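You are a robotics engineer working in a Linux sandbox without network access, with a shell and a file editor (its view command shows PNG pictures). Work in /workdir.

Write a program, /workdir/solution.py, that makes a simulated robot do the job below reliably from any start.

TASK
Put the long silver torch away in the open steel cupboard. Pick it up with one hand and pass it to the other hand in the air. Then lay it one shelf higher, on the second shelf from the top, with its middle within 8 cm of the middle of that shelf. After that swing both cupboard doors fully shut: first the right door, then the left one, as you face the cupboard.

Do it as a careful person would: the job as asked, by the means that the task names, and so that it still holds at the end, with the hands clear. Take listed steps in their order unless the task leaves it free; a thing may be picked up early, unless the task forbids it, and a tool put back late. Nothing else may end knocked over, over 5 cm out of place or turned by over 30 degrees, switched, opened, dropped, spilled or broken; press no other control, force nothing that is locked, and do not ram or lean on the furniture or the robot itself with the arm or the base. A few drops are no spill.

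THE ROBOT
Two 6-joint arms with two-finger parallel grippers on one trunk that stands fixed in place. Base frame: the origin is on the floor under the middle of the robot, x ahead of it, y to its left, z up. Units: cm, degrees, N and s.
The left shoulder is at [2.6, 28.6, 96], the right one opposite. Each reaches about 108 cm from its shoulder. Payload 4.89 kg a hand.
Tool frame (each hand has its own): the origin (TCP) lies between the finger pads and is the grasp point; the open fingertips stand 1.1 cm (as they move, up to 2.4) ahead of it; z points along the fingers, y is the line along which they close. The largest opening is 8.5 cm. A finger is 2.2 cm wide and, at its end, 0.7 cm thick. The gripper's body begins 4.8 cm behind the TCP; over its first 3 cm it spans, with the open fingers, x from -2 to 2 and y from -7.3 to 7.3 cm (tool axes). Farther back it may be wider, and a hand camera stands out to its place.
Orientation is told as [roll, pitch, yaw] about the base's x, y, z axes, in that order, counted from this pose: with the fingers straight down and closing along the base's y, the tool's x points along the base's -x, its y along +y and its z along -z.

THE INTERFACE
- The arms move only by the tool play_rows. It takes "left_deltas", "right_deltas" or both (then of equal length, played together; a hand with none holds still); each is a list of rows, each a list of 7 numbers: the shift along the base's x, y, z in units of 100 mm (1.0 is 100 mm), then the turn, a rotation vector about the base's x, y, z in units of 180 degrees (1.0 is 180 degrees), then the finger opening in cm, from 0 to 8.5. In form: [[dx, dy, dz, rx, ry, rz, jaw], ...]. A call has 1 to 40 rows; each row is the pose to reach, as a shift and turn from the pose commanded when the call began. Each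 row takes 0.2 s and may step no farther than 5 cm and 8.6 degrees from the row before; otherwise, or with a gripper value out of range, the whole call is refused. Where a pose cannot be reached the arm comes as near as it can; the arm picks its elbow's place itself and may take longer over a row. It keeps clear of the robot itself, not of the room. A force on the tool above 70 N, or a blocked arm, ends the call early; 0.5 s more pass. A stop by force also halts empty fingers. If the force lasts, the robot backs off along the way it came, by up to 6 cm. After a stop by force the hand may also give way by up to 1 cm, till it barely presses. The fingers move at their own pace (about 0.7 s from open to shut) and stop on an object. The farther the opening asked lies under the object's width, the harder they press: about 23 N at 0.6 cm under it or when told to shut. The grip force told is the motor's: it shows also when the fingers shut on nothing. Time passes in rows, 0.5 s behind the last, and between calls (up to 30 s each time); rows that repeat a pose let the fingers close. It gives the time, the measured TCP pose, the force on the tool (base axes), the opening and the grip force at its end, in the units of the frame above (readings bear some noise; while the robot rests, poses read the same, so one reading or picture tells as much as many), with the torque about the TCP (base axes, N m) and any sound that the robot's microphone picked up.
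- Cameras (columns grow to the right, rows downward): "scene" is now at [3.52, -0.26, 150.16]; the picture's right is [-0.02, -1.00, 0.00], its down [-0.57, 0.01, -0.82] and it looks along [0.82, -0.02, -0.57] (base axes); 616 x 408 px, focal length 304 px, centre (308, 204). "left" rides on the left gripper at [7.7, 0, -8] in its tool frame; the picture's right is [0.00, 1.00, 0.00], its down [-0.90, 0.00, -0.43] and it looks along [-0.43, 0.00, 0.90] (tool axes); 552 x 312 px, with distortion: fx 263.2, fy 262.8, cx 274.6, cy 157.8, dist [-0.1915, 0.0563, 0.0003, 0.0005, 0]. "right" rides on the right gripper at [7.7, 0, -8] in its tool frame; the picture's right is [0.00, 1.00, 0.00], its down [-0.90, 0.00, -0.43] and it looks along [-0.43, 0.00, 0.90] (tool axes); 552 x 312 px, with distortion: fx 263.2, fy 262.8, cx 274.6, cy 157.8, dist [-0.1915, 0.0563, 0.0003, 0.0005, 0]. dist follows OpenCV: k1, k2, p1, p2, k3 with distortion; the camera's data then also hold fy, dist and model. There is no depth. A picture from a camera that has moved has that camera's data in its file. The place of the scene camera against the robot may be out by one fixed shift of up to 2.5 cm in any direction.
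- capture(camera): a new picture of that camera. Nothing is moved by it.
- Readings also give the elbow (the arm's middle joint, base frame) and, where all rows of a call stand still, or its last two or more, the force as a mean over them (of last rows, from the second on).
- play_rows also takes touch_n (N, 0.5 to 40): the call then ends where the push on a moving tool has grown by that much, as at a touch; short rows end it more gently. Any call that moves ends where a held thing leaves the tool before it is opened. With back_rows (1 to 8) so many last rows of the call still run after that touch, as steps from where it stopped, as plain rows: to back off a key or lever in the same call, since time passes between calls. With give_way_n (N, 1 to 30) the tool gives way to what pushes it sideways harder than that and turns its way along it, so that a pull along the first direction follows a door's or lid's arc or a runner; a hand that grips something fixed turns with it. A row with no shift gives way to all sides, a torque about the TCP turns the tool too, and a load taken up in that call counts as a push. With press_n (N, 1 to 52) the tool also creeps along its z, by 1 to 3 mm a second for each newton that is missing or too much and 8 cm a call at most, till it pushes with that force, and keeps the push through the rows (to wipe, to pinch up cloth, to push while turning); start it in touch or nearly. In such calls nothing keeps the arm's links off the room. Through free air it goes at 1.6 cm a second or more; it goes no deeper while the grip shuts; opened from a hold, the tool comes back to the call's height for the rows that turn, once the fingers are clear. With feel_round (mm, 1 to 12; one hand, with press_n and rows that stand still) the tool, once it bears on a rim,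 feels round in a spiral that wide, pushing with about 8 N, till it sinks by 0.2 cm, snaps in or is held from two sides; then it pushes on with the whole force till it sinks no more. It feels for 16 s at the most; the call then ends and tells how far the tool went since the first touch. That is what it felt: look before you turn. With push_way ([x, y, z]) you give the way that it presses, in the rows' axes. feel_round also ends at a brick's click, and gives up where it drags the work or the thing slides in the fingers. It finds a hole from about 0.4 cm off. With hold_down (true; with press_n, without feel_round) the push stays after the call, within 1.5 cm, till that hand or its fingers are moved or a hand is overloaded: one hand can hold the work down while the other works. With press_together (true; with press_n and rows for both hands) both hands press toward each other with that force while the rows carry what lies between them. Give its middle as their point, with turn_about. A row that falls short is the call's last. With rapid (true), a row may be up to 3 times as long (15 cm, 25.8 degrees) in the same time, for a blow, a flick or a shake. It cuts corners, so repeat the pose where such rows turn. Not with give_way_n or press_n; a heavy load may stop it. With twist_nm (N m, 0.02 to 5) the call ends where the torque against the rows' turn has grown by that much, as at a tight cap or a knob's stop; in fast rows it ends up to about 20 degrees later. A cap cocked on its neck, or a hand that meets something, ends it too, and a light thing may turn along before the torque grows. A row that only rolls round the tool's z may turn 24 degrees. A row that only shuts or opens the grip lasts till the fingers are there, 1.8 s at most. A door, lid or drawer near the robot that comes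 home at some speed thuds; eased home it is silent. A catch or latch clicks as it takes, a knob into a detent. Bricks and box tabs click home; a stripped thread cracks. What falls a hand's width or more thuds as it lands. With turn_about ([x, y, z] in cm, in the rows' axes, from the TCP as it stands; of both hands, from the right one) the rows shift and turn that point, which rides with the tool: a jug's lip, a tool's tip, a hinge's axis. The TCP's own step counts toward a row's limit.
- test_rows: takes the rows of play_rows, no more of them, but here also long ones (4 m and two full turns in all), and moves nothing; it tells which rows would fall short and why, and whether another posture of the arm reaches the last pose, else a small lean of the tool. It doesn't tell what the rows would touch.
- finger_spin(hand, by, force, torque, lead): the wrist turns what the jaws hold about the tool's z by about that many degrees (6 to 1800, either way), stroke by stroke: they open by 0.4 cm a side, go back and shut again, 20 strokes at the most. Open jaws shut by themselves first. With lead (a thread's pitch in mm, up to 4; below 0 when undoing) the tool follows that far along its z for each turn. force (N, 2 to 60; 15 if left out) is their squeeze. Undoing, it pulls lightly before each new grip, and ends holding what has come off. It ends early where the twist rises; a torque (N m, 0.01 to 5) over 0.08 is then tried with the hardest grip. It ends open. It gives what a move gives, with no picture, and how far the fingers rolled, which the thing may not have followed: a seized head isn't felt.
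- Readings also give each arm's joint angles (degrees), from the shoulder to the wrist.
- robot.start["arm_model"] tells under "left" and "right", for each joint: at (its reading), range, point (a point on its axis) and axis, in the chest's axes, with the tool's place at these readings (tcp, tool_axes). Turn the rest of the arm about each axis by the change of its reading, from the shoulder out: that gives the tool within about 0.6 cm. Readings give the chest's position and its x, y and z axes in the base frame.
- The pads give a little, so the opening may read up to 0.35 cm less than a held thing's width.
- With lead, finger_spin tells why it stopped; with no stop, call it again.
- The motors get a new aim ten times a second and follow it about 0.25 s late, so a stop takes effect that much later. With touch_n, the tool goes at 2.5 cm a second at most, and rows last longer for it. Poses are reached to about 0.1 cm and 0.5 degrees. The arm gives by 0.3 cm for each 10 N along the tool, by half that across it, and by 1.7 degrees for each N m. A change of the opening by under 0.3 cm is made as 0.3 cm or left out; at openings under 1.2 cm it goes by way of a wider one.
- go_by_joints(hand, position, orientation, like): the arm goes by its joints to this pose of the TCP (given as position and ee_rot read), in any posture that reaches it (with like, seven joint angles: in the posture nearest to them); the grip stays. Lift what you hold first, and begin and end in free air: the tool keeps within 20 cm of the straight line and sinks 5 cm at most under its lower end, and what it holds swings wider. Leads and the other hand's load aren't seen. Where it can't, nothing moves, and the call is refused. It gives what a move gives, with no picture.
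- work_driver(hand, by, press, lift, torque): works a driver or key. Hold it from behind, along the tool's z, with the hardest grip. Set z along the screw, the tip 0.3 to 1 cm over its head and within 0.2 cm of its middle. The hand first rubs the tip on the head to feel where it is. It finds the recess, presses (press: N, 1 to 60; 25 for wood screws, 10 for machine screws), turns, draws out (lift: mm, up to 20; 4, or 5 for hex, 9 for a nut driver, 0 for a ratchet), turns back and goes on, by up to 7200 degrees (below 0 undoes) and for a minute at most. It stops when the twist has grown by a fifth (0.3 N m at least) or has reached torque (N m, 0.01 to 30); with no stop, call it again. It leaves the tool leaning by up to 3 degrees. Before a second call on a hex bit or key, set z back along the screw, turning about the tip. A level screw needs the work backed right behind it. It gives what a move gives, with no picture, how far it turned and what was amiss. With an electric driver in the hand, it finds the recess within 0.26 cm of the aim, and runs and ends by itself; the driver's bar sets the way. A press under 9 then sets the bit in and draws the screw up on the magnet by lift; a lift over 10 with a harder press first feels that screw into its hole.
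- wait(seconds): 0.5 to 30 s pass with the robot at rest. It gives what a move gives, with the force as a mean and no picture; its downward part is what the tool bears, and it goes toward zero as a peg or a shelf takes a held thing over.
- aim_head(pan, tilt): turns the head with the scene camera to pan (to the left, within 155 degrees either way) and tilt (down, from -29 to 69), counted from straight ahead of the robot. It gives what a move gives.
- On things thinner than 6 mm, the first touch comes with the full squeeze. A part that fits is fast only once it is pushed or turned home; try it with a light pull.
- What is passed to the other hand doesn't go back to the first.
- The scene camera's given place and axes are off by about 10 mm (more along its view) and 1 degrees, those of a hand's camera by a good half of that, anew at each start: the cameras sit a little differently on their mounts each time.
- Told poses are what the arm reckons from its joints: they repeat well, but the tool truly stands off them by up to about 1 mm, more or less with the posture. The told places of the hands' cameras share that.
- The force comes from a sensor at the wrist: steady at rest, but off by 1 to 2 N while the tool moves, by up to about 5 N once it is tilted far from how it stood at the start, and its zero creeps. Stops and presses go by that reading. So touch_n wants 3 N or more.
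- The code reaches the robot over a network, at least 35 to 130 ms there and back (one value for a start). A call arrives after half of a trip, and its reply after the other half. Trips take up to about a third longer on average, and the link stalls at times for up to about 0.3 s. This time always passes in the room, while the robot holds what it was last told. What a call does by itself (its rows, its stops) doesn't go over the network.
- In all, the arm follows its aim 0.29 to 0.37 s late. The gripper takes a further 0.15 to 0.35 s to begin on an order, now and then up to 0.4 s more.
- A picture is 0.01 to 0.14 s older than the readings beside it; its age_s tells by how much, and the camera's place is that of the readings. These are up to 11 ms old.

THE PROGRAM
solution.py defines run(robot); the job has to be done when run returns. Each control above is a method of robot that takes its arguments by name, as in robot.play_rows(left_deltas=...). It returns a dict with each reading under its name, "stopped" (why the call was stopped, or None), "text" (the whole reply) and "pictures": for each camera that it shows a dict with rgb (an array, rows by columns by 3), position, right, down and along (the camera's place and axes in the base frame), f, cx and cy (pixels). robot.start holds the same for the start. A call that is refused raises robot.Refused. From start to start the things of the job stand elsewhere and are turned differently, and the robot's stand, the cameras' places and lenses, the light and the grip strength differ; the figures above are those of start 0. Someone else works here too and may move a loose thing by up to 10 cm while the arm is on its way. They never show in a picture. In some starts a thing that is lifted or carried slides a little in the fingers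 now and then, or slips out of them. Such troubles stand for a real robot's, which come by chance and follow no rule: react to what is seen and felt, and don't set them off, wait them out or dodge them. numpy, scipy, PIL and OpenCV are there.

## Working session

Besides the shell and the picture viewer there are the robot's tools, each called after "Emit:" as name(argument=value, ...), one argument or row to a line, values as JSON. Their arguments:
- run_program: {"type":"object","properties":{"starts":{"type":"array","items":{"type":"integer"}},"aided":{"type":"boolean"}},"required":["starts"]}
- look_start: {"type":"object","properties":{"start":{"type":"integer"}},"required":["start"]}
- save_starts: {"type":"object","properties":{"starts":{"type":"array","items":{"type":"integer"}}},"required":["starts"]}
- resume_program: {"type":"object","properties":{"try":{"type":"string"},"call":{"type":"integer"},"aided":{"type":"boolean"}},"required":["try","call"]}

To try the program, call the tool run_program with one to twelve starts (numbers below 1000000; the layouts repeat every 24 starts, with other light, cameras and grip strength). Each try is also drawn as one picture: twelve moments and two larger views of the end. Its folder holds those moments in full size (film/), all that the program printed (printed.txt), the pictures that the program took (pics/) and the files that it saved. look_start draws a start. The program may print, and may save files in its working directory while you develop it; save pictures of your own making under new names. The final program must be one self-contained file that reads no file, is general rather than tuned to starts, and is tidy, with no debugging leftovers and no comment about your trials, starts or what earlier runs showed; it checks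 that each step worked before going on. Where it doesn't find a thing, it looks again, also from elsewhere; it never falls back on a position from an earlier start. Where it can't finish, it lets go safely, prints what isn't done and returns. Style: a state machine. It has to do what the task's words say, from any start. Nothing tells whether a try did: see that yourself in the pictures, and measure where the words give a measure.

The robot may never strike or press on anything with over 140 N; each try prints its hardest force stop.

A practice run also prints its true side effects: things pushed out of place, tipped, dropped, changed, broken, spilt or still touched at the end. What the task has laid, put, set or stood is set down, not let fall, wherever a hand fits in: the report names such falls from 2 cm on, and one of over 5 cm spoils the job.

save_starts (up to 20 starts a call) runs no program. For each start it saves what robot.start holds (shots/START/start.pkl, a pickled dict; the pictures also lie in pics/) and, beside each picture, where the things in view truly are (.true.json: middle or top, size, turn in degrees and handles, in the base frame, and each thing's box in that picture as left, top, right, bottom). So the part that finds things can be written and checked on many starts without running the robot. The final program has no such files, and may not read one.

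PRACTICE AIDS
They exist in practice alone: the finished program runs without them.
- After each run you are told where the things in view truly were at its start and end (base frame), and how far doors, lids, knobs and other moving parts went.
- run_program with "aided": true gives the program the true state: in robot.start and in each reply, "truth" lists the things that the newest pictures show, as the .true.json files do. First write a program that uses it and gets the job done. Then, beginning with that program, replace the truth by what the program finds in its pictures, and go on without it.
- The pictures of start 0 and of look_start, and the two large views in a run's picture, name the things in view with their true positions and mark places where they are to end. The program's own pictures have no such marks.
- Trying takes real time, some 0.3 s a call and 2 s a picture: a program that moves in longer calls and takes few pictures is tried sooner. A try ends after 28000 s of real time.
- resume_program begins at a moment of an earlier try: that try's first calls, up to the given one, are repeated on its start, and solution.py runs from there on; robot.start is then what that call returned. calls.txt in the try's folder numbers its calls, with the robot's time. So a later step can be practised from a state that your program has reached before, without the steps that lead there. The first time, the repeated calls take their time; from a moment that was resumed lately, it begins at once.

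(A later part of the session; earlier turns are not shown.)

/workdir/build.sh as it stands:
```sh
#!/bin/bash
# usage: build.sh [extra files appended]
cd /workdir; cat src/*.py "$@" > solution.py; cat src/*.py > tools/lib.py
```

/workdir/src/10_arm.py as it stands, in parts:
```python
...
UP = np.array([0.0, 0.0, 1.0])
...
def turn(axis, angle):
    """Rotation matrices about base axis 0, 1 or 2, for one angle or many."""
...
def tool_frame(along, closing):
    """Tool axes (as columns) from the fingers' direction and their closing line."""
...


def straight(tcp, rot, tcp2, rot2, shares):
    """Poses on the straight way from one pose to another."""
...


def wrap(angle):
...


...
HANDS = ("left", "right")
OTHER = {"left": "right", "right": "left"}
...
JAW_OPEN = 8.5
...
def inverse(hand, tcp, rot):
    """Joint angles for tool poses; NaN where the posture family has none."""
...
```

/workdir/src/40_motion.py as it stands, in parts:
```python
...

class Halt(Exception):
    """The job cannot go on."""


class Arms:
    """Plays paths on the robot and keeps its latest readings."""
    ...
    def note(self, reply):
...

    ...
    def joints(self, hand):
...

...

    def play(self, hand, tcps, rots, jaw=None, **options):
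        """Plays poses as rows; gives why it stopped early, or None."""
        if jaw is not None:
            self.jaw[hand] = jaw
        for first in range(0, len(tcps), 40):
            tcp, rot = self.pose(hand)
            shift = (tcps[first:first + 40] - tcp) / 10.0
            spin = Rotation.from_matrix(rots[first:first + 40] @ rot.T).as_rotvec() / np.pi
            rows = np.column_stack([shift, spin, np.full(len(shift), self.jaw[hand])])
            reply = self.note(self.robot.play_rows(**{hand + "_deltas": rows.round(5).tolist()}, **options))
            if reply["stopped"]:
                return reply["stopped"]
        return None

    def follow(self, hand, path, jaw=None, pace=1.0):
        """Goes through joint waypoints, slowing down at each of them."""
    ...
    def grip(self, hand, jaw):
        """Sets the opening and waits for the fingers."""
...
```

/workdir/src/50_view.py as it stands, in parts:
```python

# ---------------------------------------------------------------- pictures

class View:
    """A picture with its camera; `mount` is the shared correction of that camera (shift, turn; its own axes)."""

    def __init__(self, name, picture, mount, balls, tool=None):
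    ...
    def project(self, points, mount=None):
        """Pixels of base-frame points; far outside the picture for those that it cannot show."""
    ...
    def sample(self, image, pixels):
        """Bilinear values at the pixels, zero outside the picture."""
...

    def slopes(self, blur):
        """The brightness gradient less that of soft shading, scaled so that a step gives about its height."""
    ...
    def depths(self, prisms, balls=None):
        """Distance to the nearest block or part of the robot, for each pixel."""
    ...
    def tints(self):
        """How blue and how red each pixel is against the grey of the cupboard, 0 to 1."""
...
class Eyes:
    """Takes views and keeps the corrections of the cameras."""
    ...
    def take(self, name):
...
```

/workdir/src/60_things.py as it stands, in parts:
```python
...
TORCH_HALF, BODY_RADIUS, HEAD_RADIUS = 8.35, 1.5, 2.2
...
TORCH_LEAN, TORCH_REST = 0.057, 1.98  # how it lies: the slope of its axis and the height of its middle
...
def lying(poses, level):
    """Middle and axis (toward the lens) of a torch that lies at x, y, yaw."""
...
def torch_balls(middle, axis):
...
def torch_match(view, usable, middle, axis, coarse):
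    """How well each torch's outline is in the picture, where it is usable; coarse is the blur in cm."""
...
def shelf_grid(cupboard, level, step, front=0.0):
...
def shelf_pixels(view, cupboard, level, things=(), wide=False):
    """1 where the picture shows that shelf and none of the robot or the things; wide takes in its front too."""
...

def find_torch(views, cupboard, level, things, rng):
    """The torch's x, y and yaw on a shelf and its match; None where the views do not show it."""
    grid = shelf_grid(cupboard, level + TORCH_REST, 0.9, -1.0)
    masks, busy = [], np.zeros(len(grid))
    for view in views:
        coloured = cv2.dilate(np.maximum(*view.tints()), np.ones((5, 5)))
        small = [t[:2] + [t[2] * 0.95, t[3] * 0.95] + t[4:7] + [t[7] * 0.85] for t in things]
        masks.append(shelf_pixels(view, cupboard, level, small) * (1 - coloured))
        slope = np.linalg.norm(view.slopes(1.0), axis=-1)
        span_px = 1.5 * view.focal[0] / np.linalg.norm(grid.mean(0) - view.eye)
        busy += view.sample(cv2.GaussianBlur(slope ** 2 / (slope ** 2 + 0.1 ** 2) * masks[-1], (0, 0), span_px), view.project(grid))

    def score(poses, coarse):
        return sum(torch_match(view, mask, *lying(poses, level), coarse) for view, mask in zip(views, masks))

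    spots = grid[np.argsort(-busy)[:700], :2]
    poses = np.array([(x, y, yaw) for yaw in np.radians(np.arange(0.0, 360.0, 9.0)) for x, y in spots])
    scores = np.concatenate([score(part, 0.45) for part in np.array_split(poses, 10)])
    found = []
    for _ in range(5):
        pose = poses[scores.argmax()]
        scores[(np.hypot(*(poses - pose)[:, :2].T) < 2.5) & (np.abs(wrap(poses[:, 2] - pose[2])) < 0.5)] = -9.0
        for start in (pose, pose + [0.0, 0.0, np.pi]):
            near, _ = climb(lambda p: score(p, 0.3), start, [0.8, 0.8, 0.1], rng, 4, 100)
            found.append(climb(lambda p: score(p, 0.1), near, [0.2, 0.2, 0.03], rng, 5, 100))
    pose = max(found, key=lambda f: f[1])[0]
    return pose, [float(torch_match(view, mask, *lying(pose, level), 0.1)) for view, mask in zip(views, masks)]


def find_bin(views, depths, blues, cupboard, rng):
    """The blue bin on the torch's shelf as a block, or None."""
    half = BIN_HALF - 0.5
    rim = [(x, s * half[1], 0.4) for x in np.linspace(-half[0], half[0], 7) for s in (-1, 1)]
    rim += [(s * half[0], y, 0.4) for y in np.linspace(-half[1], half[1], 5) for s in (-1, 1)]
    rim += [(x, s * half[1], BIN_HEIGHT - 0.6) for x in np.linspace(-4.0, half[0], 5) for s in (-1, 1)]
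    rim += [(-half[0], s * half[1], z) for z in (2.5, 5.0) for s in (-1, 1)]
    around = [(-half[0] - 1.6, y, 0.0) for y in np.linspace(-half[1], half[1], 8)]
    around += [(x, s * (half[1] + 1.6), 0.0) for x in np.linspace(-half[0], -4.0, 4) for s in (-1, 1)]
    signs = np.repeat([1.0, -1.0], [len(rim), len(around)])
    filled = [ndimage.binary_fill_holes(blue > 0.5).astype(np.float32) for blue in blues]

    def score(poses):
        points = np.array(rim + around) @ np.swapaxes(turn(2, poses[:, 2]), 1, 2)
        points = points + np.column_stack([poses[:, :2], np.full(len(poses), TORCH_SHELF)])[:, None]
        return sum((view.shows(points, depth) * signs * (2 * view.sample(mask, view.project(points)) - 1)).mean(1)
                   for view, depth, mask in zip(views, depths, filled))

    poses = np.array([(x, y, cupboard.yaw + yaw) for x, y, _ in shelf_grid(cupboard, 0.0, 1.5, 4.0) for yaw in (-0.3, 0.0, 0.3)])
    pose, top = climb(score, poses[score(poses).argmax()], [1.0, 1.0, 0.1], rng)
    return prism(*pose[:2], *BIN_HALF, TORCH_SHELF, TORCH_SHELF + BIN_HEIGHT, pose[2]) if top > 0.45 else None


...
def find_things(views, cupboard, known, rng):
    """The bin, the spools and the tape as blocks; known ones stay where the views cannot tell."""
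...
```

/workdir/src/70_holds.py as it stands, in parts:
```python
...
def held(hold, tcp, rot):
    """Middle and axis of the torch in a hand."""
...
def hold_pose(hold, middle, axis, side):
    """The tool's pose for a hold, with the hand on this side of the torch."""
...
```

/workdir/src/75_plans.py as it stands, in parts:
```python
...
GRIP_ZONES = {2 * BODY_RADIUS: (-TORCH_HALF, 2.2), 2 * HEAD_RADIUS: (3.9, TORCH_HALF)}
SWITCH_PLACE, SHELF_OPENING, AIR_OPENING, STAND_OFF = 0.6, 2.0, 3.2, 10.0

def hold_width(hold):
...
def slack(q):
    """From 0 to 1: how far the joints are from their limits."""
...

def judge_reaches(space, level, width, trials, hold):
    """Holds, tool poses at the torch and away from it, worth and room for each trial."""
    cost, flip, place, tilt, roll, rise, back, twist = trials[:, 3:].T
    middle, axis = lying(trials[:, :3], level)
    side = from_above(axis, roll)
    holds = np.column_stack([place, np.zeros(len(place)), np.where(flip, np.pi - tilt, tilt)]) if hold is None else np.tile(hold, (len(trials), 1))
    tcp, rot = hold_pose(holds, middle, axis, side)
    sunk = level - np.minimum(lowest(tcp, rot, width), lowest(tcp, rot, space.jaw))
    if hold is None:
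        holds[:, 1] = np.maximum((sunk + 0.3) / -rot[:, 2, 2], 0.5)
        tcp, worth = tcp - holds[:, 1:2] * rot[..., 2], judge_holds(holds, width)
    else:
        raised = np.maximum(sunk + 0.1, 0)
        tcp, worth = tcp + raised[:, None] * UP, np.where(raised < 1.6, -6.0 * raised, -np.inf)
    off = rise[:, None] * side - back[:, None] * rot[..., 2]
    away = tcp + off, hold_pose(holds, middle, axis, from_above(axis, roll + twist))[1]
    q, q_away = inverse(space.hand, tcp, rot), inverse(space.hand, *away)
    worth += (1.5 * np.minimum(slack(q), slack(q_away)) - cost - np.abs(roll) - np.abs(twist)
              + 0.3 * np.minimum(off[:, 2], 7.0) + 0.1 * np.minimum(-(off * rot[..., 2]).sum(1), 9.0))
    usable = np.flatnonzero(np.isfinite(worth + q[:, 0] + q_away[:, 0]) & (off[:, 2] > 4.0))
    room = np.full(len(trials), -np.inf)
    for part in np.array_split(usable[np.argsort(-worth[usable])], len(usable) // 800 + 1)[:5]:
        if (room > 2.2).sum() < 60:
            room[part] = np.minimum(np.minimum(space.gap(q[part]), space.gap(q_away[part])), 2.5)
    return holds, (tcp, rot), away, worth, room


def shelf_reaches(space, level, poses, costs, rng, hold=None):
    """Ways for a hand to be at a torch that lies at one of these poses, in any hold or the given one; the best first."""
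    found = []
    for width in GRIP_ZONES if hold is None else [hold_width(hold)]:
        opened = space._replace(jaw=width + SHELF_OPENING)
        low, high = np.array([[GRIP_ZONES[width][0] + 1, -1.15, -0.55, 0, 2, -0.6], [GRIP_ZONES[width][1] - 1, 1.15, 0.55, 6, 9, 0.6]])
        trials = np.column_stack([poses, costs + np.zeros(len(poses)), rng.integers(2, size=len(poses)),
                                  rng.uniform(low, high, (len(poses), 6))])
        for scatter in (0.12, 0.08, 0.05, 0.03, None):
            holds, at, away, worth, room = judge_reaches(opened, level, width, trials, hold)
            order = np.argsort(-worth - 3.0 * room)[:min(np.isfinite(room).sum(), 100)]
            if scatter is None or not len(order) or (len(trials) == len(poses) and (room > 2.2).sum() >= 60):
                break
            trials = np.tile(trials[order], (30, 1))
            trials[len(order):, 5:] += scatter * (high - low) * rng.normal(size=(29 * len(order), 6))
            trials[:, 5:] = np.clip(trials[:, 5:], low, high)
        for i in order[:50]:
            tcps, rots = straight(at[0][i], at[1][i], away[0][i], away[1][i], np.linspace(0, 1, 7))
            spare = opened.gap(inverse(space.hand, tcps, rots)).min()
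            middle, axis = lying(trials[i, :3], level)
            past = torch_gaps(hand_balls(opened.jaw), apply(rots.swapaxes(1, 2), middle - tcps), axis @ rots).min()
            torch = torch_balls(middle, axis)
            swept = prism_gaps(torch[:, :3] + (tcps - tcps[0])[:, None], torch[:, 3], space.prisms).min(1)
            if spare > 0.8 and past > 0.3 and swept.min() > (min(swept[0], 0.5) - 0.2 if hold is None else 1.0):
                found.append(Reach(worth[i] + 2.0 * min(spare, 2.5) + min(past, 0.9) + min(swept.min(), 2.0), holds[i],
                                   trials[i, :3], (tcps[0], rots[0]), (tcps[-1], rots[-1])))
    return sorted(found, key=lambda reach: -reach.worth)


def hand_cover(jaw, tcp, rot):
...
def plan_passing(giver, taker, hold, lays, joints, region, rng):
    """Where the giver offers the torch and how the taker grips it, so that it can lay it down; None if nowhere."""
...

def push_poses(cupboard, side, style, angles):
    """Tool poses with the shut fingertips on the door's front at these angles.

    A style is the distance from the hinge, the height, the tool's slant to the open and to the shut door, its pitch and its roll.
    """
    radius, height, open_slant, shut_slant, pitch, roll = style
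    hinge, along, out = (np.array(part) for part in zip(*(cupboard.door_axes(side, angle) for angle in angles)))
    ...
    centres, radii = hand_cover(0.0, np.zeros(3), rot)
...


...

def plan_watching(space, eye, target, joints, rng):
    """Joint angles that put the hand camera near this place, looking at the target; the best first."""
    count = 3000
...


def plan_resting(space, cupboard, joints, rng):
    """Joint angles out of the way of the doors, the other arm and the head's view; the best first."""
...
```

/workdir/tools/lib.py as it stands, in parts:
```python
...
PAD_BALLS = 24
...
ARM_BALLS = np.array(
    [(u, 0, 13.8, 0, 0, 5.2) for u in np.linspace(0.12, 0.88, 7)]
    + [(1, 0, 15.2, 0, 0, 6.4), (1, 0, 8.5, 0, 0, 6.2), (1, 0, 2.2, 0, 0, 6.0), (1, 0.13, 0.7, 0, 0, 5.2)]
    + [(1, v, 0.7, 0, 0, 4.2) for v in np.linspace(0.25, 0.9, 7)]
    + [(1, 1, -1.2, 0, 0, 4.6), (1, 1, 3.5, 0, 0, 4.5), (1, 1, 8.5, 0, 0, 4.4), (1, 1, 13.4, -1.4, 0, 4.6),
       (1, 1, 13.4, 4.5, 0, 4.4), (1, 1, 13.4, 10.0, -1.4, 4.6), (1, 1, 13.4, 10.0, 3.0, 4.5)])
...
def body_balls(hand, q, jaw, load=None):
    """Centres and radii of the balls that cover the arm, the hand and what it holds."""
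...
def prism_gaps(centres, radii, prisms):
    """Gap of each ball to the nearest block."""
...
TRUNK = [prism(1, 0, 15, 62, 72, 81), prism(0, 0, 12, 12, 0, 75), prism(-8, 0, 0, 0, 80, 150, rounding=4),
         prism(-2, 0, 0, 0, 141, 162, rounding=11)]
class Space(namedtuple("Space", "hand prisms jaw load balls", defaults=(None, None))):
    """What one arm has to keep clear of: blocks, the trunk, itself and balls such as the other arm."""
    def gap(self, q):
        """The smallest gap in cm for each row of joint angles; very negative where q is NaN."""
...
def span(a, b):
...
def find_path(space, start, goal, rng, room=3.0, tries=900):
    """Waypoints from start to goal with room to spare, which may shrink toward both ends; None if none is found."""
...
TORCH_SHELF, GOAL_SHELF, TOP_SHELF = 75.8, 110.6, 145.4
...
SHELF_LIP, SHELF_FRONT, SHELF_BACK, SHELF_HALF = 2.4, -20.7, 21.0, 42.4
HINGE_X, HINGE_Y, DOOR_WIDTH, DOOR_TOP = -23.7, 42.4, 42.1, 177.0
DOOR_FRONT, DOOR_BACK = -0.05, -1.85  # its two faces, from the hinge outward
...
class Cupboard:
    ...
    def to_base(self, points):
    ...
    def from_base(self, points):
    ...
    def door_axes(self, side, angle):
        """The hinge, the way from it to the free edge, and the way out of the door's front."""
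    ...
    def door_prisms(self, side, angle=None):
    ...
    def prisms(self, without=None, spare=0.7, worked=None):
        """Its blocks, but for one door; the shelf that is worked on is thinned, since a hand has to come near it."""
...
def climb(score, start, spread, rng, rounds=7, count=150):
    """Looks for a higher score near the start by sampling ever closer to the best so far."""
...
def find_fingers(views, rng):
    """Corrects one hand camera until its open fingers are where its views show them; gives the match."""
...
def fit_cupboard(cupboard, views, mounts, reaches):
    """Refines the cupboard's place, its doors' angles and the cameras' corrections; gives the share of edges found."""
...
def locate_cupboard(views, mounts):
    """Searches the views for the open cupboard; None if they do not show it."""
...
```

```bash
cd /workdir && python - <<'E'
p='/workdir/src/75_plans.py'; s=open(p).read()
s=s.replace('''def judge_reaches(space, level, width, trials, hold):
    """Holds, tool poses at the torch and away from it, worth and room for each trial."""
    cost, flip, place, tilt, roll, rise, back, twist = trials[:, 3:].T
''','''def judge_reaches(space, level, width, trials, cost, hold):
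    """Holds, tool poses at the torch and away from it, worth and room for each trial."""
    flip, place, tilt, roll, rise, back, twist = trials[:, 3:].T
''').replace('- cost - np.abs(roll)','- (cost(trials[:, :3]) if cost else 0.0) - np.abs(roll)')
a=s.index('def shelf_reaches('); b=s.index('        for i in order[:50]:')
s=s[:a]+'''def shelf_reaches(space, level, poses, rng, cost=None, hold=None):
    """Ways for a hand to be at a lying torch, in any hold or the given one; the best first.

    With a function that tells their cost, poses near those given are tried too.
    """
    found = []
    for width in GRIP_ZONES if hold is None else [hold_width(hold)]:
        opened = space._replace(jaw=width + SHELF_OPENING)
        first, last = GRIP_ZONES[width]
        low, high = np.array([[first + 1, -1.15, -0.55, 0, 2, -0.6], [last - 1, 1.15, 0.55, 6, 9, 0.6]])
        spread = np.r_[np.array([8.0, 16.0, 1.5]) * bool(cost), 0.0, high - low]
        trials = np.column_stack([poses, rng.integers(2, size=len(poses)), rng.uniform(low, high, (len(poses), 6))])
        for scatter in (0.12, 0.08, 0.05, 0.03, None):
            holds, at, away, worth, room = judge_reaches(opened, level, width, trials, cost, hold)
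            order = np.argsort(-worth - 3.0 * room)[:min(np.isfinite(room).sum(), 100)]
            if scatter is None or not len(order) or (len(trials) == len(poses) and (room > 2.2).sum() >= 60):
                break
            trials = np.tile(trials[order], (30, 1))
            trials[len(order):] += scatter * spread * rng.normal(size=trials[len(order):].shape)
            trials[:, 4:] = np.clip(trials[:, 4:], low, high)
'''+s[b:]
a=s.index('def push_poses('); b=s.index('def plan_watching(')
s=s[:a]+'''def push_poses(cupboard, side, face, style, angles):
    """Tool poses with the shut fingertips on a door's front (face 1) or back (-1), at these angles of the door.

    A style is the distance from the hinge, the height, the tool's slant to the open and to the shut door, its pitch
    and its roll. Also gives the way out of that face, and how far the rest of the hand stays behind the fingertips.
    """
    radius, height, open_slant, shut_slant, pitch, roll = style
    hinge, along, out = (np.array(part) for part in zip(*(cupboard.door_axes(side, angle) for angle in angles)))
    spot, out = hinge + radius * along + (DOOR_FRONT if face > 0 else DOOR_BACK) * out + height * UP, face * out
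    slant = (shut_slant + (open_slant - shut_slant) * np.asarray(angles) / np.radians(100.0))[:, None]
    behind = np.cos(slant) * out + np.sin(slant) * along
    rot = tool_frame(-np.cos(pitch) * behind - np.sin(pitch) * UP, np.cross(UP, behind)) @ turn(2, roll)
    centres, radii = hand_cover(0.0, np.zeros(3), rot)
    ahead = radii - (centres * out[:, None]).sum(-1)
    tips = ahead[:, :PAD_BALLS].max(1)
    return spot + tips[:, None] * out, rot, out, (tips - ahead[:, PAD_BALLS:].max(1)).min()


def plan_push(space, cupboard, side, face, target, joints, rng):
    """Styles for pushing a door to the target angle, the best first."""
    angles = np.linspace(cupboard.doors[side], target, 9)
    low, high = np.array([[24.0, 84.0, -0.3, -0.8, -0.3, -np.pi], [35.0, 140.0, 0.8, 0.7, 0.8, np.pi]])
    found = []
    for trial in range(1500):
        style = rng.uniform(low, high)
        if trial > 700 and found:
            style = np.clip(max(found, key=lambda f: f[0])[1] + 0.08 * (high - low) * rng.normal(size=6), low, high)
        tcp, rot, out, spare = push_poses(cupboard, side, face, style, angles)
        ends = [0, len(angles) - 1]
        q = inverse(space.hand, np.vstack([tcp, tcp[ends] + DOOR_STAND_OFF * out[ends]]), np.vstack([rot, rot[ends]]))
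        if spare > 1.0 and np.isfinite(q).all() and np.abs(np.diff(q[:len(angles)], axis=0)).max() < 0.7:
            centres, radii = body_balls(space.hand, q, 0.0)
            rest = np.r_[:len(ARM_BALLS), len(ARM_BALLS) + PAD_BALLS:len(radii)]
            to_door = min(prism_gaps(balls[rest], radii[rest], cupboard.door_prisms(side, angle)).min()
                          for balls, angle in zip(centres, angles))
            room = space.gap(q).min()
            if to_door > 1.0 and room > 1.5:
                found.append((2.0 * min(to_door, 3.0) + min(room, 4.0) + 2.0 * slack(q).min() + 0.1 * style[0]
                              - 2.0 * np.hypot(style[3], style[4]) - 0.01 * span(q[0], joints), style))
    return [style for _, style in sorted(found, key=lambda f: -f[0])]


'''+s[b:]
s=s.replace("SWITCH_PLACE, SHELF_OPENING, AIR_OPENING, STAND_OFF = 0.6, 2.0, 3.2, 10.0","SWITCH_PLACE, SHELF_OPENING, AIR_OPENING, STAND_OFF, DOOR_STAND_OFF = 0.6, 2.0, 3.2, 10.0, 5.0")
open(p,'w').write(s)

p='/workdir/src/70_holds.py'; s=open(p).read()
s+='''

def find_hold(views, tcp, rot, expected, rng):
    """The hold that the views show, and its match."""
    masks = [cv2.erode((view.depths([]) > np.linalg.norm(tcp - view.eye) + 1.5).astype(np.float32), np.ones((3, 3)), borderValue=0)
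             for view in views]

    def score(holds, coarse):
        return sum(torch_match(view, mask, *held(holds, tcp, rot), coarse) for view, mask in zip(views, masks))

    def refine(start):
        near, _ = climb(lambda h: score(h, 0.25), start, [0.5, 0.4, 0.06], rng, 4, 100)
        return climb(lambda h: score(h, 0.08), near, [0.15, 0.12, 0.02], rng, 5, 100)

    holds = np.stack(np.meshgrid(np.arange(-8.0, 8.1, 0.8), np.arange(-1.5, 2.9, 0.6),
                                 expected[2] + np.radians(np.arange(-120.0, 121.0, 5.0))), -1).reshape(-1, 3)
    scores = score(holds, 0.4)
    found = []
    for _ in range(4):
        start = holds[scores.argmax()]
        scores[np.all(np.abs(holds - start) < [1.7, 1.3, 0.2], axis=1)] = -9.0
        found.append(refine(start))
    kept, moved = refine(expected), max(found, key=lambda f: f[1])
    return moved if moved[1] > kept[1] + 0.05 else kept
'''
open(p,'w').write(s)

p='/workdir/src/50_view.py'; s=open(p).read()
s+='''
    def glance(self, target):
        """Turns the head to a point and takes its view."""
        way = target - HEAD
        self.arms.note(self.arms.robot.aim_head(pan=float(np.degrees(np.arctan2(way[1], way[0]))),
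                                                tilt=float(np.clip(np.degrees(np.arctan2(-way[2], np.hypot(*way[:2]))), -25, 65))))
        return self.take("scene")
'''
s=s.replace('''# ---------------------------------------------------------------- pictures
''','''# ---------------------------------------------------------------- pictures

HEAD = np.array([0.0, 0.0, 150.0])

''')
open(p,'w').write(s)
p='/workdir/src/40_motion.py'; s=open(p).read()
s=s.replace('''class Halt(Exception):
    """The job cannot go on."""


''','')
s=s.replace('''    def play(self, hand''','''    def wait(self, seconds=0.5):
        self.note(self.robot.wait(seconds=seconds))

    def play(self, hand''')
open(p,'w').write(s)
E
cat > src/90_task.py <<'E'

# ---------------------------------------------------------------- the job

GOAL_TOLERANCE, WIDEST_DOOR, MOST_VISITS = 6.5, np.radians(105.0), 8
TORCH_SEEN = 0.3


class Halt(Exception):
    """The job cannot go on."""


class Blocked(Exception):
    """A step did not go through and may be tried again."""


class Slipped(Exception):
    """The torch has left the fingers."""


class Job:
    """The state machine: each state does one step, checks it and gives the next state."""

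    def __init__(self, robot):
        self.arms = Arms(robot)
        self.eyes = Eyes(self.arms)
        self.rng = np.random.default_rng(0)
        self.cupboard, self.things, self.surveys = None, [], []
        self.level, self.pose = TORCH_SHELF, None  # where the torch lies
        self.holder, self.hold = None, None  # or which hand has it, and how
        self.hand, self.reach, self.after_pick = None, None, None  # the pick that is under way
        self.passing, self.taker, self.relay_poses = None, None, None
        self.laid, self.open_doors = False, ["right", "left"]
        self.resting = set()

    # ------------------------------------------------------------ moving

    def load(self, hand):
        return torch_balls(*held(self.hold, np.zeros(3), np.eye(3))) if hand == self.holder else None

    def bare_space(self, hand, jaw=JAW_OPEN, **options):
        """The room for an arm if the other one is out of the way."""
        return Space(hand, self.cupboard.prisms(**options) + self.things, jaw)

    def space(self, hand, **options):
        """The room for an arm as everything stands now."""
        other = OTHER[hand]
        balls = np.column_stack(body_balls(other, self.arms.joints(other), self.arms.width(other), self.load(other)))
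        if self.pose is not None:
            balls = np.vstack([balls, torch_balls(*lying(self.pose, self.level))])
        return self.bare_space(hand, min(self.arms.width(hand), JAW_OPEN), **options)._replace(load=self.load(hand), balls=balls)

    def grips_torch(self, hand):
        return 2 * BODY_RADIUS - 0.7 < self.arms.width(hand) < 2 * HEAD_RADIUS + 0.5

    def check(self, stopped):
        """Makes sure that a move went through and that the torch is still held."""
        if stopped:
            self.arms.wait(1.0)
        if self.holder and not self.grips_torch(self.holder):
            raise Slipped
        if stopped:
            raise Blocked(stopped)

    def travel(self, hand, goals, jaw=None):
        """Goes through free air to the first of the goals that can be reached; gives its index."""
        self.resting.discard(hand)
        if jaw is not None and jaw < self.arms.jaw[hand]:
            self.arms.grip(hand, jaw)
        space = self.space(hand)
        for index, goal in enumerate(goals):
            path = find_path(space, self.arms.joints(hand), goal, self.rng)
            if path:
                self.check(self.arms.follow(hand, path))
                if jaw is not None and jaw > self.arms.jaw[hand]:
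                    self.arms.grip(hand, jaw)
                return index
        raise Blocked(f"no way for the {hand} arm")

    def rest(self, hand):
        if hand not in self.resting:
            self.travel(hand, plan_resting(self.space(hand), self.cupboard, self.arms.joints(hand), self.rng))
            self.resting.add(hand)

    def watch(self, hand, eye, target):
        """Takes a view with a hand camera from near this place."""
        self.travel(hand, plan_watching(self.space(hand)._replace(jaw=JAW_OPEN), eye, target, self.arms.joints(hand), self.rng), JAW_OPEN)
        return self.eyes.take(hand)

    def swing(self, hand, side, target):
        """Pushes a door until it meets its stop; gives the angle at which that was felt, or None."""
        start = self.cupboard.doors[side]
        face = 1.0 if target < start else -1.0
        space = self.space(hand, without=side)._replace(jaw=0.0)
        styles = plan_push(space, self.cupboard, side, face, target, self.arms.joints(hand), self.rng)[::12][:4]
        firsts = [push_poses(self.cupboard, side, face, style, [start]) for style in styles]
        style = styles[self.travel(hand, [inverse(hand, tcp[0] + DOOR_STAND_OFF * out[0], rot[0]) for tcp, rot, out, _ in firsts], 0.0)]

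        def poses(angles):
            return push_poses(self.cupboard, side, face, style, angles)[:3]

        near = target + face * np.radians(4.0)
        tcp, rot, out = poses([start])
        self.check(self.arms.line(hand, tcp[0] + 1.5 * out[0], rot[0]))
        shares = np.linspace(0.0, 1.0, int(abs(near - start) / np.radians(1.6)) + 8)[1:]
        first = start + face * 1.5 / style[0]
        stopped = self.arms.play(hand, *poses(first + (near - first) * (0.3 * shares + 0.35 - 0.35 * np.cos(np.pi * shares)))[:2])
        if not stopped:
            stopped = self.arms.play(hand, *poses(np.linspace(near, target - face * np.radians(3.0), 20)[1:])[:2], touch_n=20.0)
        angles = np.linspace(start, target - face * np.radians(4.0), 400)
        tcps, _, outs = poses(angles)
        nearest = np.linalg.norm(tcps - self.arms.pose(hand)[0], axis=1).argmin()
        self.cupboard.doors[side] = np.clip(angles[nearest], 0.0, WIDEST_DOOR)
        tcp, rot = self.arms.pose(hand)
        self.check(self.arms.line(hand, tcp + DOOR_STAND_OFF * outs[nearest], rot, 0.8))
        return angles[nearest] if stopped else None

    # ------------------------------------------------------------ looking and planning

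    def see_hold(self, cameras):
        """Measures how the torch sits in the fingers; tells whether it has shifted by much."""
        tcp, rot = self.arms.pose(self.holder)
        views = [self.eyes.take(name) for name in cameras] + [self.eyes.glance(tcp)]
        hold, match = find_hold(views, tcp, rot, self.hold, self.rng)
        shifted = np.any(np.abs(hold - self.hold) > [0.8, 0.8, 0.1])
        self.hold = hold
        return shifted

    def goal(self):
        return np.array([self.cupboard.x, self.cupboard.y])

    def pick_reaches(self, hand):
        return shelf_reaches(self.bare_space(hand, worked=self.level), self.level, np.tile(self.pose, (20000, 1)), self.rng)

    def goal_reaches(self, hand, hold=None):
        def cost(poses):
            off = np.linalg.norm(poses[:, :2] - self.goal(), axis=1)
            return np.where(off < GOAL_TOLERANCE - 1.0, 0.12 * off ** 2, np.inf)

        poses = np.column_stack([self.goal() + self.rng.normal(0.0, 2.5, (30000, 2)), self.rng.uniform(-np.pi, np.pi, 30000)])
        return shelf_reaches(self.bare_space(hand, worked=GOAL_SHELF), GOAL_SHELF, poses, self.rng, cost, hold)

    def relay_reaches(self, hand):
        """Places at the front of the torch's shelf from which this hand could pick it up."""
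        def cost(poses):
            middle, axis = lying(poses, TORCH_SHELF)
            feet = np.stack([middle - TORCH_HALF * axis, middle + 3.9 * axis])
            inside = self.cupboard.from_base(feet)[..., 0].min(0) - SHELF_FRONT
            points = middle[:, None] + np.linspace(-7.0, 7.0, 8)[:, None] * axis[:, None]
            free = prism_gaps(points, HEAD_RADIUS, self.things or TRUNK).min(1)
            return np.where((inside > 1.0) & (free > 0.8), 2.0 - np.minimum(free, 2.0), np.inf)

        spots = self.cupboard.to_base(self.rng.uniform([SHELF_FRONT + 2, -35, 0], [SHELF_FRONT + 14, 35, 0], (150000, 3)))
        poses = np.column_stack([spots[:, :2], self.rng.uniform(-np.pi, np.pi, len(spots))])
        return shelf_reaches(self.bare_space(hand, worked=TORCH_SHELF), TORCH_SHELF, poses[np.isfinite(cost(poses))], self.rng, cost)

    # ------------------------------------------------------------ the states

    def survey(self):
        """Finds the cupboard and what stands in it."""
        if self.surveys:
            pan = self.rng.uniform(-25.0, 25.0)
            self.surveys.append(self.eyes.glance(np.array([100.0, pan, 80.0])))
        else:
            self.surveys = [self.eyes.view(name, self.arms.robot.start["pictures"][name]) for name in ("scene",) + HANDS]
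            for view in self.surveys[1:]:
                find_fingers([view], self.rng)
        self.cupboard = locate_cupboard(self.surveys, self.eyes.mounts)
        if self.cupboard is None:
            return self.survey
        self.things = find_things(self.surveys, self.cupboard, [], self.rng)
        for hand in HANDS:
            self.rest(hand)
        self.surveys.append(self.eyes.glance(self.cupboard.to_base([SHELF_FRONT, 0.0, 95.0])))
        self.things = find_things(self.surveys[-1:], self.cupboard, self.things, self.rng)
        return self.search

    def search(self):
        """Looks for the torch from in front of its shelf."""
        self.pose = None
        hand = self.hand or ("left" if self.cupboard.y > 0 else "right")
        self.rest(OTHER[hand])
        for level in (self.level, TORCH_SHELF + GOAL_SHELF - self.level):
            for across in (0.0, 18.0, -18.0):
                eye = self.cupboard.to_base([SHELF_FRONT - 14.0, across, level + 28.0])
                view = self.watch(hand, eye, self.cupboard.to_base([-6.0, across / 2, level]))
                if len(self.surveys) < 5:
                    self.surveys.append(view)
                    find_fingers([v for v in self.surveys if v.name == hand], self.rng)
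                    fit_cupboard(self.cupboard, self.surveys, self.eyes.mounts, (5, 4, 3, 3, 2.5, 2.5))
                self.things = find_things([view], self.cupboard, self.things, self.rng)
                pose, match = find_torch([view], self.cupboard, level, self.things, self.rng)
                if match[0] > TORCH_SEEN:
                    self.pose, self.level = pose, level
                    return self.choose
        raise Halt("the torch is on neither shelf")

    def choose(self):
        """Decides which hand picks the torch up, and what for."""
        picks = {hand: self.pick_reaches(hand) for hand in HANDS}
        lays = {hand: self.goal_reaches(hand) for hand in HANDS}
        pairs = [(picks[h][0].worth + lays[OTHER[h]][0].worth, h) for h in HANDS if picks[h] and lays[OTHER[h]]]
        movers = [hand for hand in HANDS if picks[hand]]
        if self.taker in movers:
            self.hand, self.after_pick = self.taker, self.lay
        elif pairs:
            self.hand, self.after_pick = max(pairs)[1], self.offer
        elif movers:
            self.hand, self.after_pick = movers[0], self.relay
            side = OTHER[self.hand]
            if self.cupboard.doors[side] < WIDEST_DOOR - np.radians(2.0):
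                return self.widen
            self.relay_poses = [reach.pose for reach in self.relay_reaches(side)]
            if not self.relay_poses:
                raise Halt(f"the {side} hand cannot reach the shelf")
        else:
            raise Halt("neither hand can reach the torch")
        self.reach = picks[self.hand][0]
        return self.approach

    def widen(self):
        """Opens the door that is in the other arm's way as far as it goes."""
        self.rest(OTHER[self.hand])
        self.swing(self.hand, OTHER[self.hand], WIDEST_DOOR)
        return self.choose

    def approach(self):
        """Goes over the torch and sees whether it still lies as it did."""
        hand = self.hand
        self.rest(OTHER[hand])
        self.travel(hand, [inverse(hand, *self.reach.away)], hold_width(self.reach.hold) + SHELF_OPENING)
        view = self.eyes.take(hand)
        pose, match = refind_torch(view, self.cupboard, self.level, self.things, self.pose, self.rng)
        if match < TORCH_SEEN:
            return self.search
        old, self.pose = self.pose, pose
        if np.linalg.norm(pose[:2] - old[:2]) > 1.5 or abs(wrap(pose[2] - old[2])) > 0.1:
            return self.choose
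        spin = turn(2, pose[2] - old[2])
        at, away = ((np.r_[pose[:2], 0] + spin @ (tcp - np.r_[old[:2], 0]), spin @ rot) for tcp, rot in (self.reach.at, self.reach.away))
        self.reach = self.reach._replace(pose=pose, at=at, away=away)
        space = self.bare_space(hand, self.arms.jaw[hand], worked=self.level)
        return self.pick if space.gap(inverse(hand, *straight(*at, *away, np.linspace(0, 1, 7)))).min() > 0.5 else self.choose

    def pick(self):
        """Grips the torch and lifts it."""
        hand, reach = self.hand, self.reach
        stopped = self.arms.line(hand, *reach.away) or self.arms.line(hand, *reach.at, 0.5, touch_n=8.0)
        if np.linalg.norm(self.arms.pose(hand)[0] - reach.at[0]) < 0.6:
            self.arms.grip(hand, 0.0)
        if abs(self.arms.width(hand) - hold_width(reach.hold)) > 0.5:
            self.arms.grip(hand, hold_width(reach.hold) + SHELF_OPENING)
            self.arms.line(hand, *reach.away, 1.0)
            return self.search
        self.holder, self.hold, self.pose = hand, reach.hold, None
        self.check(self.arms.line(hand, *reach.away, 1.0))
        return self.after_pick

    def relay(self):
        """Sets the torch down at the front of its shelf, where the other hand can reach it."""
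        poses = np.tile(self.relay_poses, (100, 1))
        reaches = shelf_reaches(self.bare_space(self.holder, worked=TORCH_SHELF), TORCH_SHELF, poses, self.rng, hold=self.hold)
        return self.choose if self.set_down(reaches, TORCH_SHELF) else self.relay

    def offer(self):
        """Holds the torch out and brings the other hand before it."""
        giver, taker = self.holder, OTHER[self.holder]
        lays = self.goal_reaches(taker)
        sides = sorted([0.0, self.cupboard.y])
        region = [35.0, sides[0] - 20.0, 88.0], [self.cupboard.x + HINGE_X, sides[1] + 20.0, 130.0]
        self.passing = lays and plan_passing(
            self.bare_space(giver, hold_width(self.hold) + AIR_OPENING)._replace(load=self.load(giver)),
            self.bare_space(taker, 2 * HEAD_RADIUS + AIR_OPENING), self.hold, lays,
            {hand: self.arms.joints(hand) for hand in HANDS}, region, self.rng)
        if not self.passing:
            raise Blocked("no place to pass the torch")
        if span(self.passing.giver_joints, self.arms.joints(giver)) > 1.0:
            self.rest(taker)
            self.travel(giver, [self.passing.giver_joints])
        tcp, rot = self.taking_pose()
        self.travel(taker, [inverse(taker, tcp - STAND_OFF * rot[:, 2], rot)], hold_width(self.passing.hold) + AIR_OPENING)
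        return self.offer if self.see_hold(HANDS) else self.take_over

    def taking_pose(self):
        return hold_pose(self.passing.hold, *held(self.hold, *self.arms.pose(self.holder)), self.passing.side)

    def take_over(self):
        """Grips the torch with the other hand; only then does the first let go."""
        giver, taker, hold = self.holder, OTHER[self.holder], self.passing.hold
        tcp, rot = self.taking_pose()
        back = tcp - STAND_OFF * rot[:, 2]
        stopped = self.arms.line(taker, back, rot) or self.arms.line(taker, tcp, rot, 0.5, touch_n=8.0)
        if not stopped:
            self.arms.grip(taker, 0.0)
        if stopped or abs(self.arms.width(taker) - hold_width(hold)) > 0.5:
            self.arms.grip(taker, hold_width(hold) + AIR_OPENING)
            self.check(self.arms.line(taker, back, rot))
            self.see_hold(HANDS)
            return self.offer
        self.arms.grip(giver, hold_width(self.hold) + AIR_OPENING)
        self.holder, self.taker, self.hand, self.hold = taker, taker, taker, hold
        tcp, rot = self.arms.pose(giver)
        self.check(self.arms.line(giver, tcp - STAND_OFF * rot[:, 2], rot, 1.0))
        self.see_hold(HANDS)
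        return self.lay

    def lay(self):
        """Lays the torch in the middle of the shelf above and measures where it lies."""
        self.rest(OTHER[self.holder])
        if not self.set_down(self.goal_reaches(self.holder, self.hold), GOAL_SHELF):
            return self.lay
        if self.pose is None:
            return self.search
        self.laid = np.linalg.norm(self.pose[:2] - self.goal()) < GOAL_TOLERANCE
        return self.shut_door if self.laid else self.choose

    def set_down(self, reaches, level):
        """Lowers the torch until the shelf bears it, lets go and looks at it; False if it had shifted in the fingers."""
        hand = self.holder
        reach = reaches[::8][self.travel(hand, [inverse(hand, *reach.away) for reach in reaches[::8][:4]])]
        self.level = level
        if self.see_hold([hand]):
            return False
        tcp, rot = reach.at
        self.check(self.arms.line(hand, tcp + 1.5 * UP, rot, 1.0))
        self.arms.line(hand, tcp - 1.0 * UP, rot, 0.2, touch_n=6.0)
        self.check(None)
        self.arms.grip(hand, hold_width(self.hold) + SHELF_OPENING)
        self.holder, self.pose = None, reach.pose
        self.arms.line(hand, *reach.away, 1.0)
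        pose, match = refind_torch(self.eyes.take(hand), self.cupboard, level, self.things, reach.pose, self.rng)
        self.pose = pose if match > TORCH_SEEN else None
        return True

    def shut_door(self):
        """Pushes the next door shut with the hand on its side."""
        side = self.open_doors[0]
        self.rest(OTHER[side])
        felt = self.swing(side, side, 0.0)
        if felt is not None and felt < np.radians(2.5):
            self.open_doors.pop(0)
        return self.shut_door if self.open_doors else self.withdraw

    def withdraw(self):
        """Takes the hands clear."""
        for hand in HANDS:
            self.rest(hand)

    def recover(self):
        """Takes the empty hand off the torch that it has lost."""
        hand, self.holder = self.holder, None
        self.hand = hand
        return self.search


def run(robot):
    job = Job(robot)
    state, visits = job.survey, Counter()
    try:
        while state:
            visits[state.__name__] += 1
            if visits[state.__name__] > MOST_VISITS:
                raise Halt(f"the step '{state.__name__}' keeps failing")
            try:
                state = state()
            except Slipped:
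                state = job.recover
            except Blocked as why:
                print("Trying again:", why)
    except (Halt, robot.Refused) as why:
        print("Not done:", why)
E
python - <<'E'
p='/workdir/src/60_things.py'; s=open(p).read()
a=s.index('def find_torch('); b=s.index('def find_bin(')
s=s[:a]+'''def torch_pixels(view, cupboard, level, things, wide=False):
    """1 where a torch on that shelf could show in the picture."""
    coloured = cv2.dilate(np.maximum(*view.tints()), np.ones((5, 5)))
    small = [t[:2] + [t[2] * 0.95, t[3] * 0.95] + t[4:7] + [t[7] * 0.85] for t in things]
    return shelf_pixels(view, cupboard, level, small, wide) * (1 - coloured)


def settle_torch(score, pose, rng):
    """The best pose near this one or near it turned end for end, and its score."""
    found = []
    for start in (pose, pose + [0.0, 0.0, np.pi]):
        near, _ = climb(lambda p: score(p, 0.3), start, [0.8, 0.8, 0.1], rng, 4, 100)
        found.append(climb(lambda p: score(p, 0.1), near, [0.2, 0.2, 0.03], rng, 5, 100))
    return max(found, key=lambda f: f[1])


def find_torch(views, cupboard, level, things, rng):
    """The likeliest x, y and yaw of the torch on a shelf, and its match in each view."""
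    grid = shelf_grid(cupboard, level + TORCH_REST, 0.9, -1.0)
    masks, busy = [torch_pixels(view, cupboard, level, things) for view in views], np.zeros(len(grid))
    for view, mask in zip(views, masks):
        slope = np.linalg.norm(view.slopes(1.0), axis=-1)
        span_px = 1.5 * view.focal[0] / np.linalg.norm(grid.mean(0) - view.eye)
        busy += view.sample(cv2.GaussianBlur(slope ** 2 / (slope ** 2 + 0.1 ** 2) * mask, (0, 0), span_px), view.project(grid))

    def score(poses, coarse):
        return sum(torch_match(view, mask, *lying(poses, level), coarse) for view, mask in zip(views, masks))

    spots = grid[np.argsort(-busy)[:700], :2]
    poses = np.array([(x, y, yaw) for yaw in np.radians(np.arange(0.0, 360.0, 9.0)) for x, y in spots])
    scores = np.concatenate([score(part, 0.45) for part in np.array_split(poses, 10)])
    found = []
    for _ in range(5):
        pose = poses[scores.argmax()]
        scores[(np.hypot(*(poses - pose)[:, :2].T) < 2.5) & (np.abs(wrap(poses[:, 2] - pose[2])) < 0.5)] = -9.0
        found.append(settle_torch(score, pose, rng))
    pose = max(found, key=lambda f: f[1])[0]
    return pose, [float(torch_match(view, mask, *lying(pose, level), 0.1)) for view, mask in zip(views, masks)]


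def refind_torch(view, cupboard, level, things, pose, rng):
    """The torch's pose near the expected one, and its match."""
    mask = torch_pixels(view, cupboard, level, things, wide=True)
    return settle_torch(lambda poses, coarse: torch_match(view, mask, *lying(poses, level), coarse), pose, rng)


'''+s[b:]
open(p,'w').write(s)
E
cat > dev/debug.py <<'E'


# ---- dev-only logging
import time as _time, pickle as _pickle, functools as _ft
np.set_printoptions(precision=2, suppress=True, linewidth=200)
_T = {'truth': {}, 'job': None, 'n': 0}
_note = Arms.note
def _note2(self, reply):
    for t in reply.get('truth') or []:
        _T['truth'][t['name']] = t
    if reply.get('stopped'):
        print('      stopped:', reply['stopped'][:110], '| t', reply.get('clock'), [reply[h + '_contact_force'] for h in HANDS])
    for line in reply.get('text', '').split('\n'):
        if any(w in line for w in ('sound', 'heard', 'thud', 'click')):
            print('      SOUND', line[:200])
    return _note(self, reply)
Arms.note = _note2
def _true():
    t = _T['truth'].pop('torch', None)
    return t and (t['centre'], t['yaw'], t['tilt'], t['foot_top_z'])
def _wrap_state(name):
    f = getattr(Job, name)
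    @_ft.wraps(f)
    def g(self, *a, **k):
        _T['job'] = self
        t0 = _time.time()
        print(f'[{self.arms.readings["clock"]:.0f}] {name} hand={self.hand} holder={self.holder}')
        out = f(self, *a, **k)
        if name == 'survey' and self.cupboard: print('   cupboard', round(self.cupboard.x, 2), round(self.cupboard.y, 2), np.degrees([self.cupboard.yaw, *self.cupboard.doors.values()]), len(self.things))
        if name == 'search': print('   cupboard', round(self.cupboard.x, 2), round(self.cupboard.y, 2), np.degrees([self.cupboard.yaw, *self.cupboard.doors.values()]), [np.round(self.cupboard.from_base([t[0], t[1], 0])[:2]).astype(int).tolist() for t in self.things])
        if name == 'choose' and self.reach: print('   reach', self.hand, round(self.reach.worth, 1), self.reach.hold, self.after_pick.__name__)
        if name == 'offer' and self.passing: print('   passing', self.passing.hold, self.arms.pose(self.holder)[0])
        return out
    setattr(Job, name, g)
for _n in 'survey search choose widen approach pick relay offer take_over lay shut_door withdraw recover'.split():
    _wrap_state(_n)
def _dump(kind, data):
    _T['n'] += 1
    def slim(v):
        if isinstance(v, View):
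            d = dict(v.__dict__); d['_slopes'] = {}; d['rgb'] = v.rgb.astype(np.uint8); d.pop('light'); d['mount'] = v.mount.copy(); return ('View', d)
        if isinstance(v, Cupboard): return ('Cupboard', dict(v.__dict__, doors=dict(v.doors)))
        if isinstance(v, (list, tuple)): return [slim(x) for x in v]
        return None if isinstance(v, np.random.Generator) else v
    _pickle.dump(slim(data), open(f'{_T["n"]:02d}_{kind}.pkl', 'wb'))
def _log(name, show):
    f = globals()[name]
    def g(*a, **k):
        out = f(*a, **k); true = _true()
        print('  ', name, show(a, out), '| true', true)
        _dump(name, (a, out, true))
        return out
    globals()[name] = g
_log('find_torch', lambda a, o: (o[0][:2], np.degrees(wrap(o[0][2])).round(1), np.round(o[1], 2)))
_log('refind_torch', lambda a, o: (o[0][:2], np.degrees(wrap(o[0][2])).round(1), round(float(o[1]), 2)))
def _sh(a, o):
    m, ax = held(o[0], a[1], a[2])
    return f'{a[3]} -> {o[0]} m {o[1]:.2f} mid {m} yaw {np.degrees(np.arctan2(ax[1], ax[0])):.0f} el {np.degrees(np.arcsin(ax[2])):.0f}'
_log('find_hold', _sh)
_swing = Job.swing
def _swing2(self, *a):
    out = _swing(self, *a); print('   swing', a[:2], out and np.degrees(out)); return out
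Job.swing = _swing2
E
./build.sh dev/debug.py; python -c "import solution"
```

```text
(no output)
```

Emit:
run_program(
  starts=[0],
  aided=true,
)

```text
start 0: the program ran to its end; ended at 226 s after 50 calls; force stops 0; side effects: torch is still touched; picture: runs/008_start0/film.png
truly, at the start (base frame, cm): torch middle [95.4, 2.5, 78.1], turned -75.0 degrees; second supply cupboard shelf top [98.5, 0.0, 110.6], turned -90.0 degrees; right supply cupboard door middle [53.8, -45.2, 92.0], turned to 100.0 degrees (shut 0.0, open 105.0); left supply cupboard door middle [53.8, 45.2, 92.0], turned to 100.0 degrees (shut 0.0, open 105.0); masking tape middle [85.4, 22.1, 116.8], turned -78.0 degrees; masking tape middle [85.4, 22.1, 114.3], turned -78.0 degrees; masking tape middle [85.4, 22.1, 111.8], turned -78.0 degrees
truly, at the end (base frame, cm): torch middle [68.2, 6.5, 124.0], turned -14.0 degrees; second supply cupboard shelf top [98.5, 0.0, 110.6], turned -90.0 degrees; right supply cupboard door middle [53.8, -45.2, 92.0], turned to 100.0 degrees (shut 0.0, open 105.0); left supply cupboard door middle [53.8, 45.2, 92.0], turned to 100.0 degrees (shut 0.0, open 105.0); masking tape middle [85.4, 22.1, 116.8], turned -78.0 degrees; masking tape middle [85.4, 22.1, 114.3], turned -78.0 degrees; masking tape middle [85.4, 22.1, 111.8], turned -78.0 degrees; masking tape middle [85.4, 35.3, 116.8], turned -95.0 degrees; masking tape middle [85.4, 35.3, 114.3], turned -95.0 degrees; masking tape middle [85.4, 35.3, 111.8], turned -96.0 degrees; ear defenders middle [98.5, 0.0, 149.4], turned 0.0 degrees
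truly, parts that move: right supply cupboard door turns from 0 (shut) to 105 (open) degrees: 100 at the start, 100 to 100 on the way, 100 at the end; left supply cupboard door turns from 0 (shut) to 105 (open) degrees: 100 at the start, 100 to 100 on the way, 100 at the end
board 98.53 0.31 [ 0.03 99.99 99.68] 5
[15] search hand=None holder=None
   find_torch (array([94.04,  1.57]), np.float64(119.4), array([0.46])) | true ([95.4, 2.5, 78.1], -75.0, 0, [75.8, 80.3])
   cupboard 98.48 0.04 [-0.03 99.86 99.35] [[-1, 26], [-3, -19], [-3, -32], [-14, 22], [-14, 36]]
[25] choose hand=None holder=None
   reach left 16.4 [-3.57  1.91  3.88] offer
[25] approach hand=left holder=None
   refind_torch (array([95.23,  2.79]), np.float64(-73.2), 0.3) | true ([95.4, 2.5, 78.1], -75.0, 0, [75.8, 80.3])
[45] choose hand=left holder=None
   reach right 16.2 [-1.83  2.05 -0.62] offer
[45] approach hand=right holder=None
   refind_torch (array([95.21,  2.35]), np.float64(-75.2), 0.24) | true ([95.4, 2.5, 78.1], -75.0, 0, [75.8, 80.3])
[80] search hand=right holder=None
   find_torch (array([93.7 ,  1.44]), np.float64(120.4), array([0.46])) | true ([95.4, 2.5, 78.1], -75.0, 0, [75.8, 80.3])
   cupboard 98.48 0.04 [-0.03 99.86 99.35] [[-1, 26], [-3, -19], [-3, -32], [-14, 22], [-14, 36]]
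[89] choose hand=right holder=None
   reach left 16.8 [-3.26  1.71  3.91] offer
[89] approach hand=left holder=None
Trying again: no way for the right arm
[89] approach hand=left holder=None
Trying again: no way for the right arm
[89] approach hand=left holder=None
   refind_torch (array([94.33,  0.9 ]), np.float64(-62.2), 0.22) | true ([95.4, 2.5, 78.1], -75.0, 0, [75.8, 80.3])
[139] search hand=left holder=None
   find_torch (array([94.  ,  1.59]), np.float64(119.5), array([0.47])) | true ([95.4, 2.5, 78.1], -75.0, 0, [75.8, 80.3])
   cupboard 98.48 0.04 [-0.03 99.86 99.35] [[-1, 27], [-3, -19], [-3, -32], [-14, 22], [-14, 36]]
[152] choose hand=left holder=None
   reach left 16.9 [-1.93  1.62  4.  ] offer
[152] approach hand=left holder=None
   refind_torch (array([93.97,  1.59]), np.float64(119.2), 0.29) | true ([95.4, 2.5, 78.1], -75.0, 0, [75.8, 80.3])
[169] search hand=left holder=None
   find_torch (array([94.2 ,  1.58]), np.float64(121.0), array([0.45])) | true ([95.4, 2.5, 78.1], -75.0, 0, [75.8, 80.3])
   cupboard 98.48 0.04 [-0.03 99.86 99.35] [[-1, 26], [-3, -19], [-3, -32], [-14, 22], [-14, 36]]
[182] choose hand=left holder=None
   reach left 16.5 [-2.56  1.82  3.93] offer
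[182] approach hand=left holder=None
   refind_torch (array([93.99,  1.73]), np.float64(117.3), 0.36) | true ([95.4, 2.5, 78.1], -75.0, 0, [75.8, 80.3])
[199] pick hand=left holder=None
[209] offer hand=left holder=left
Not done: row 1 steps farther than a row can; nothing moved
```

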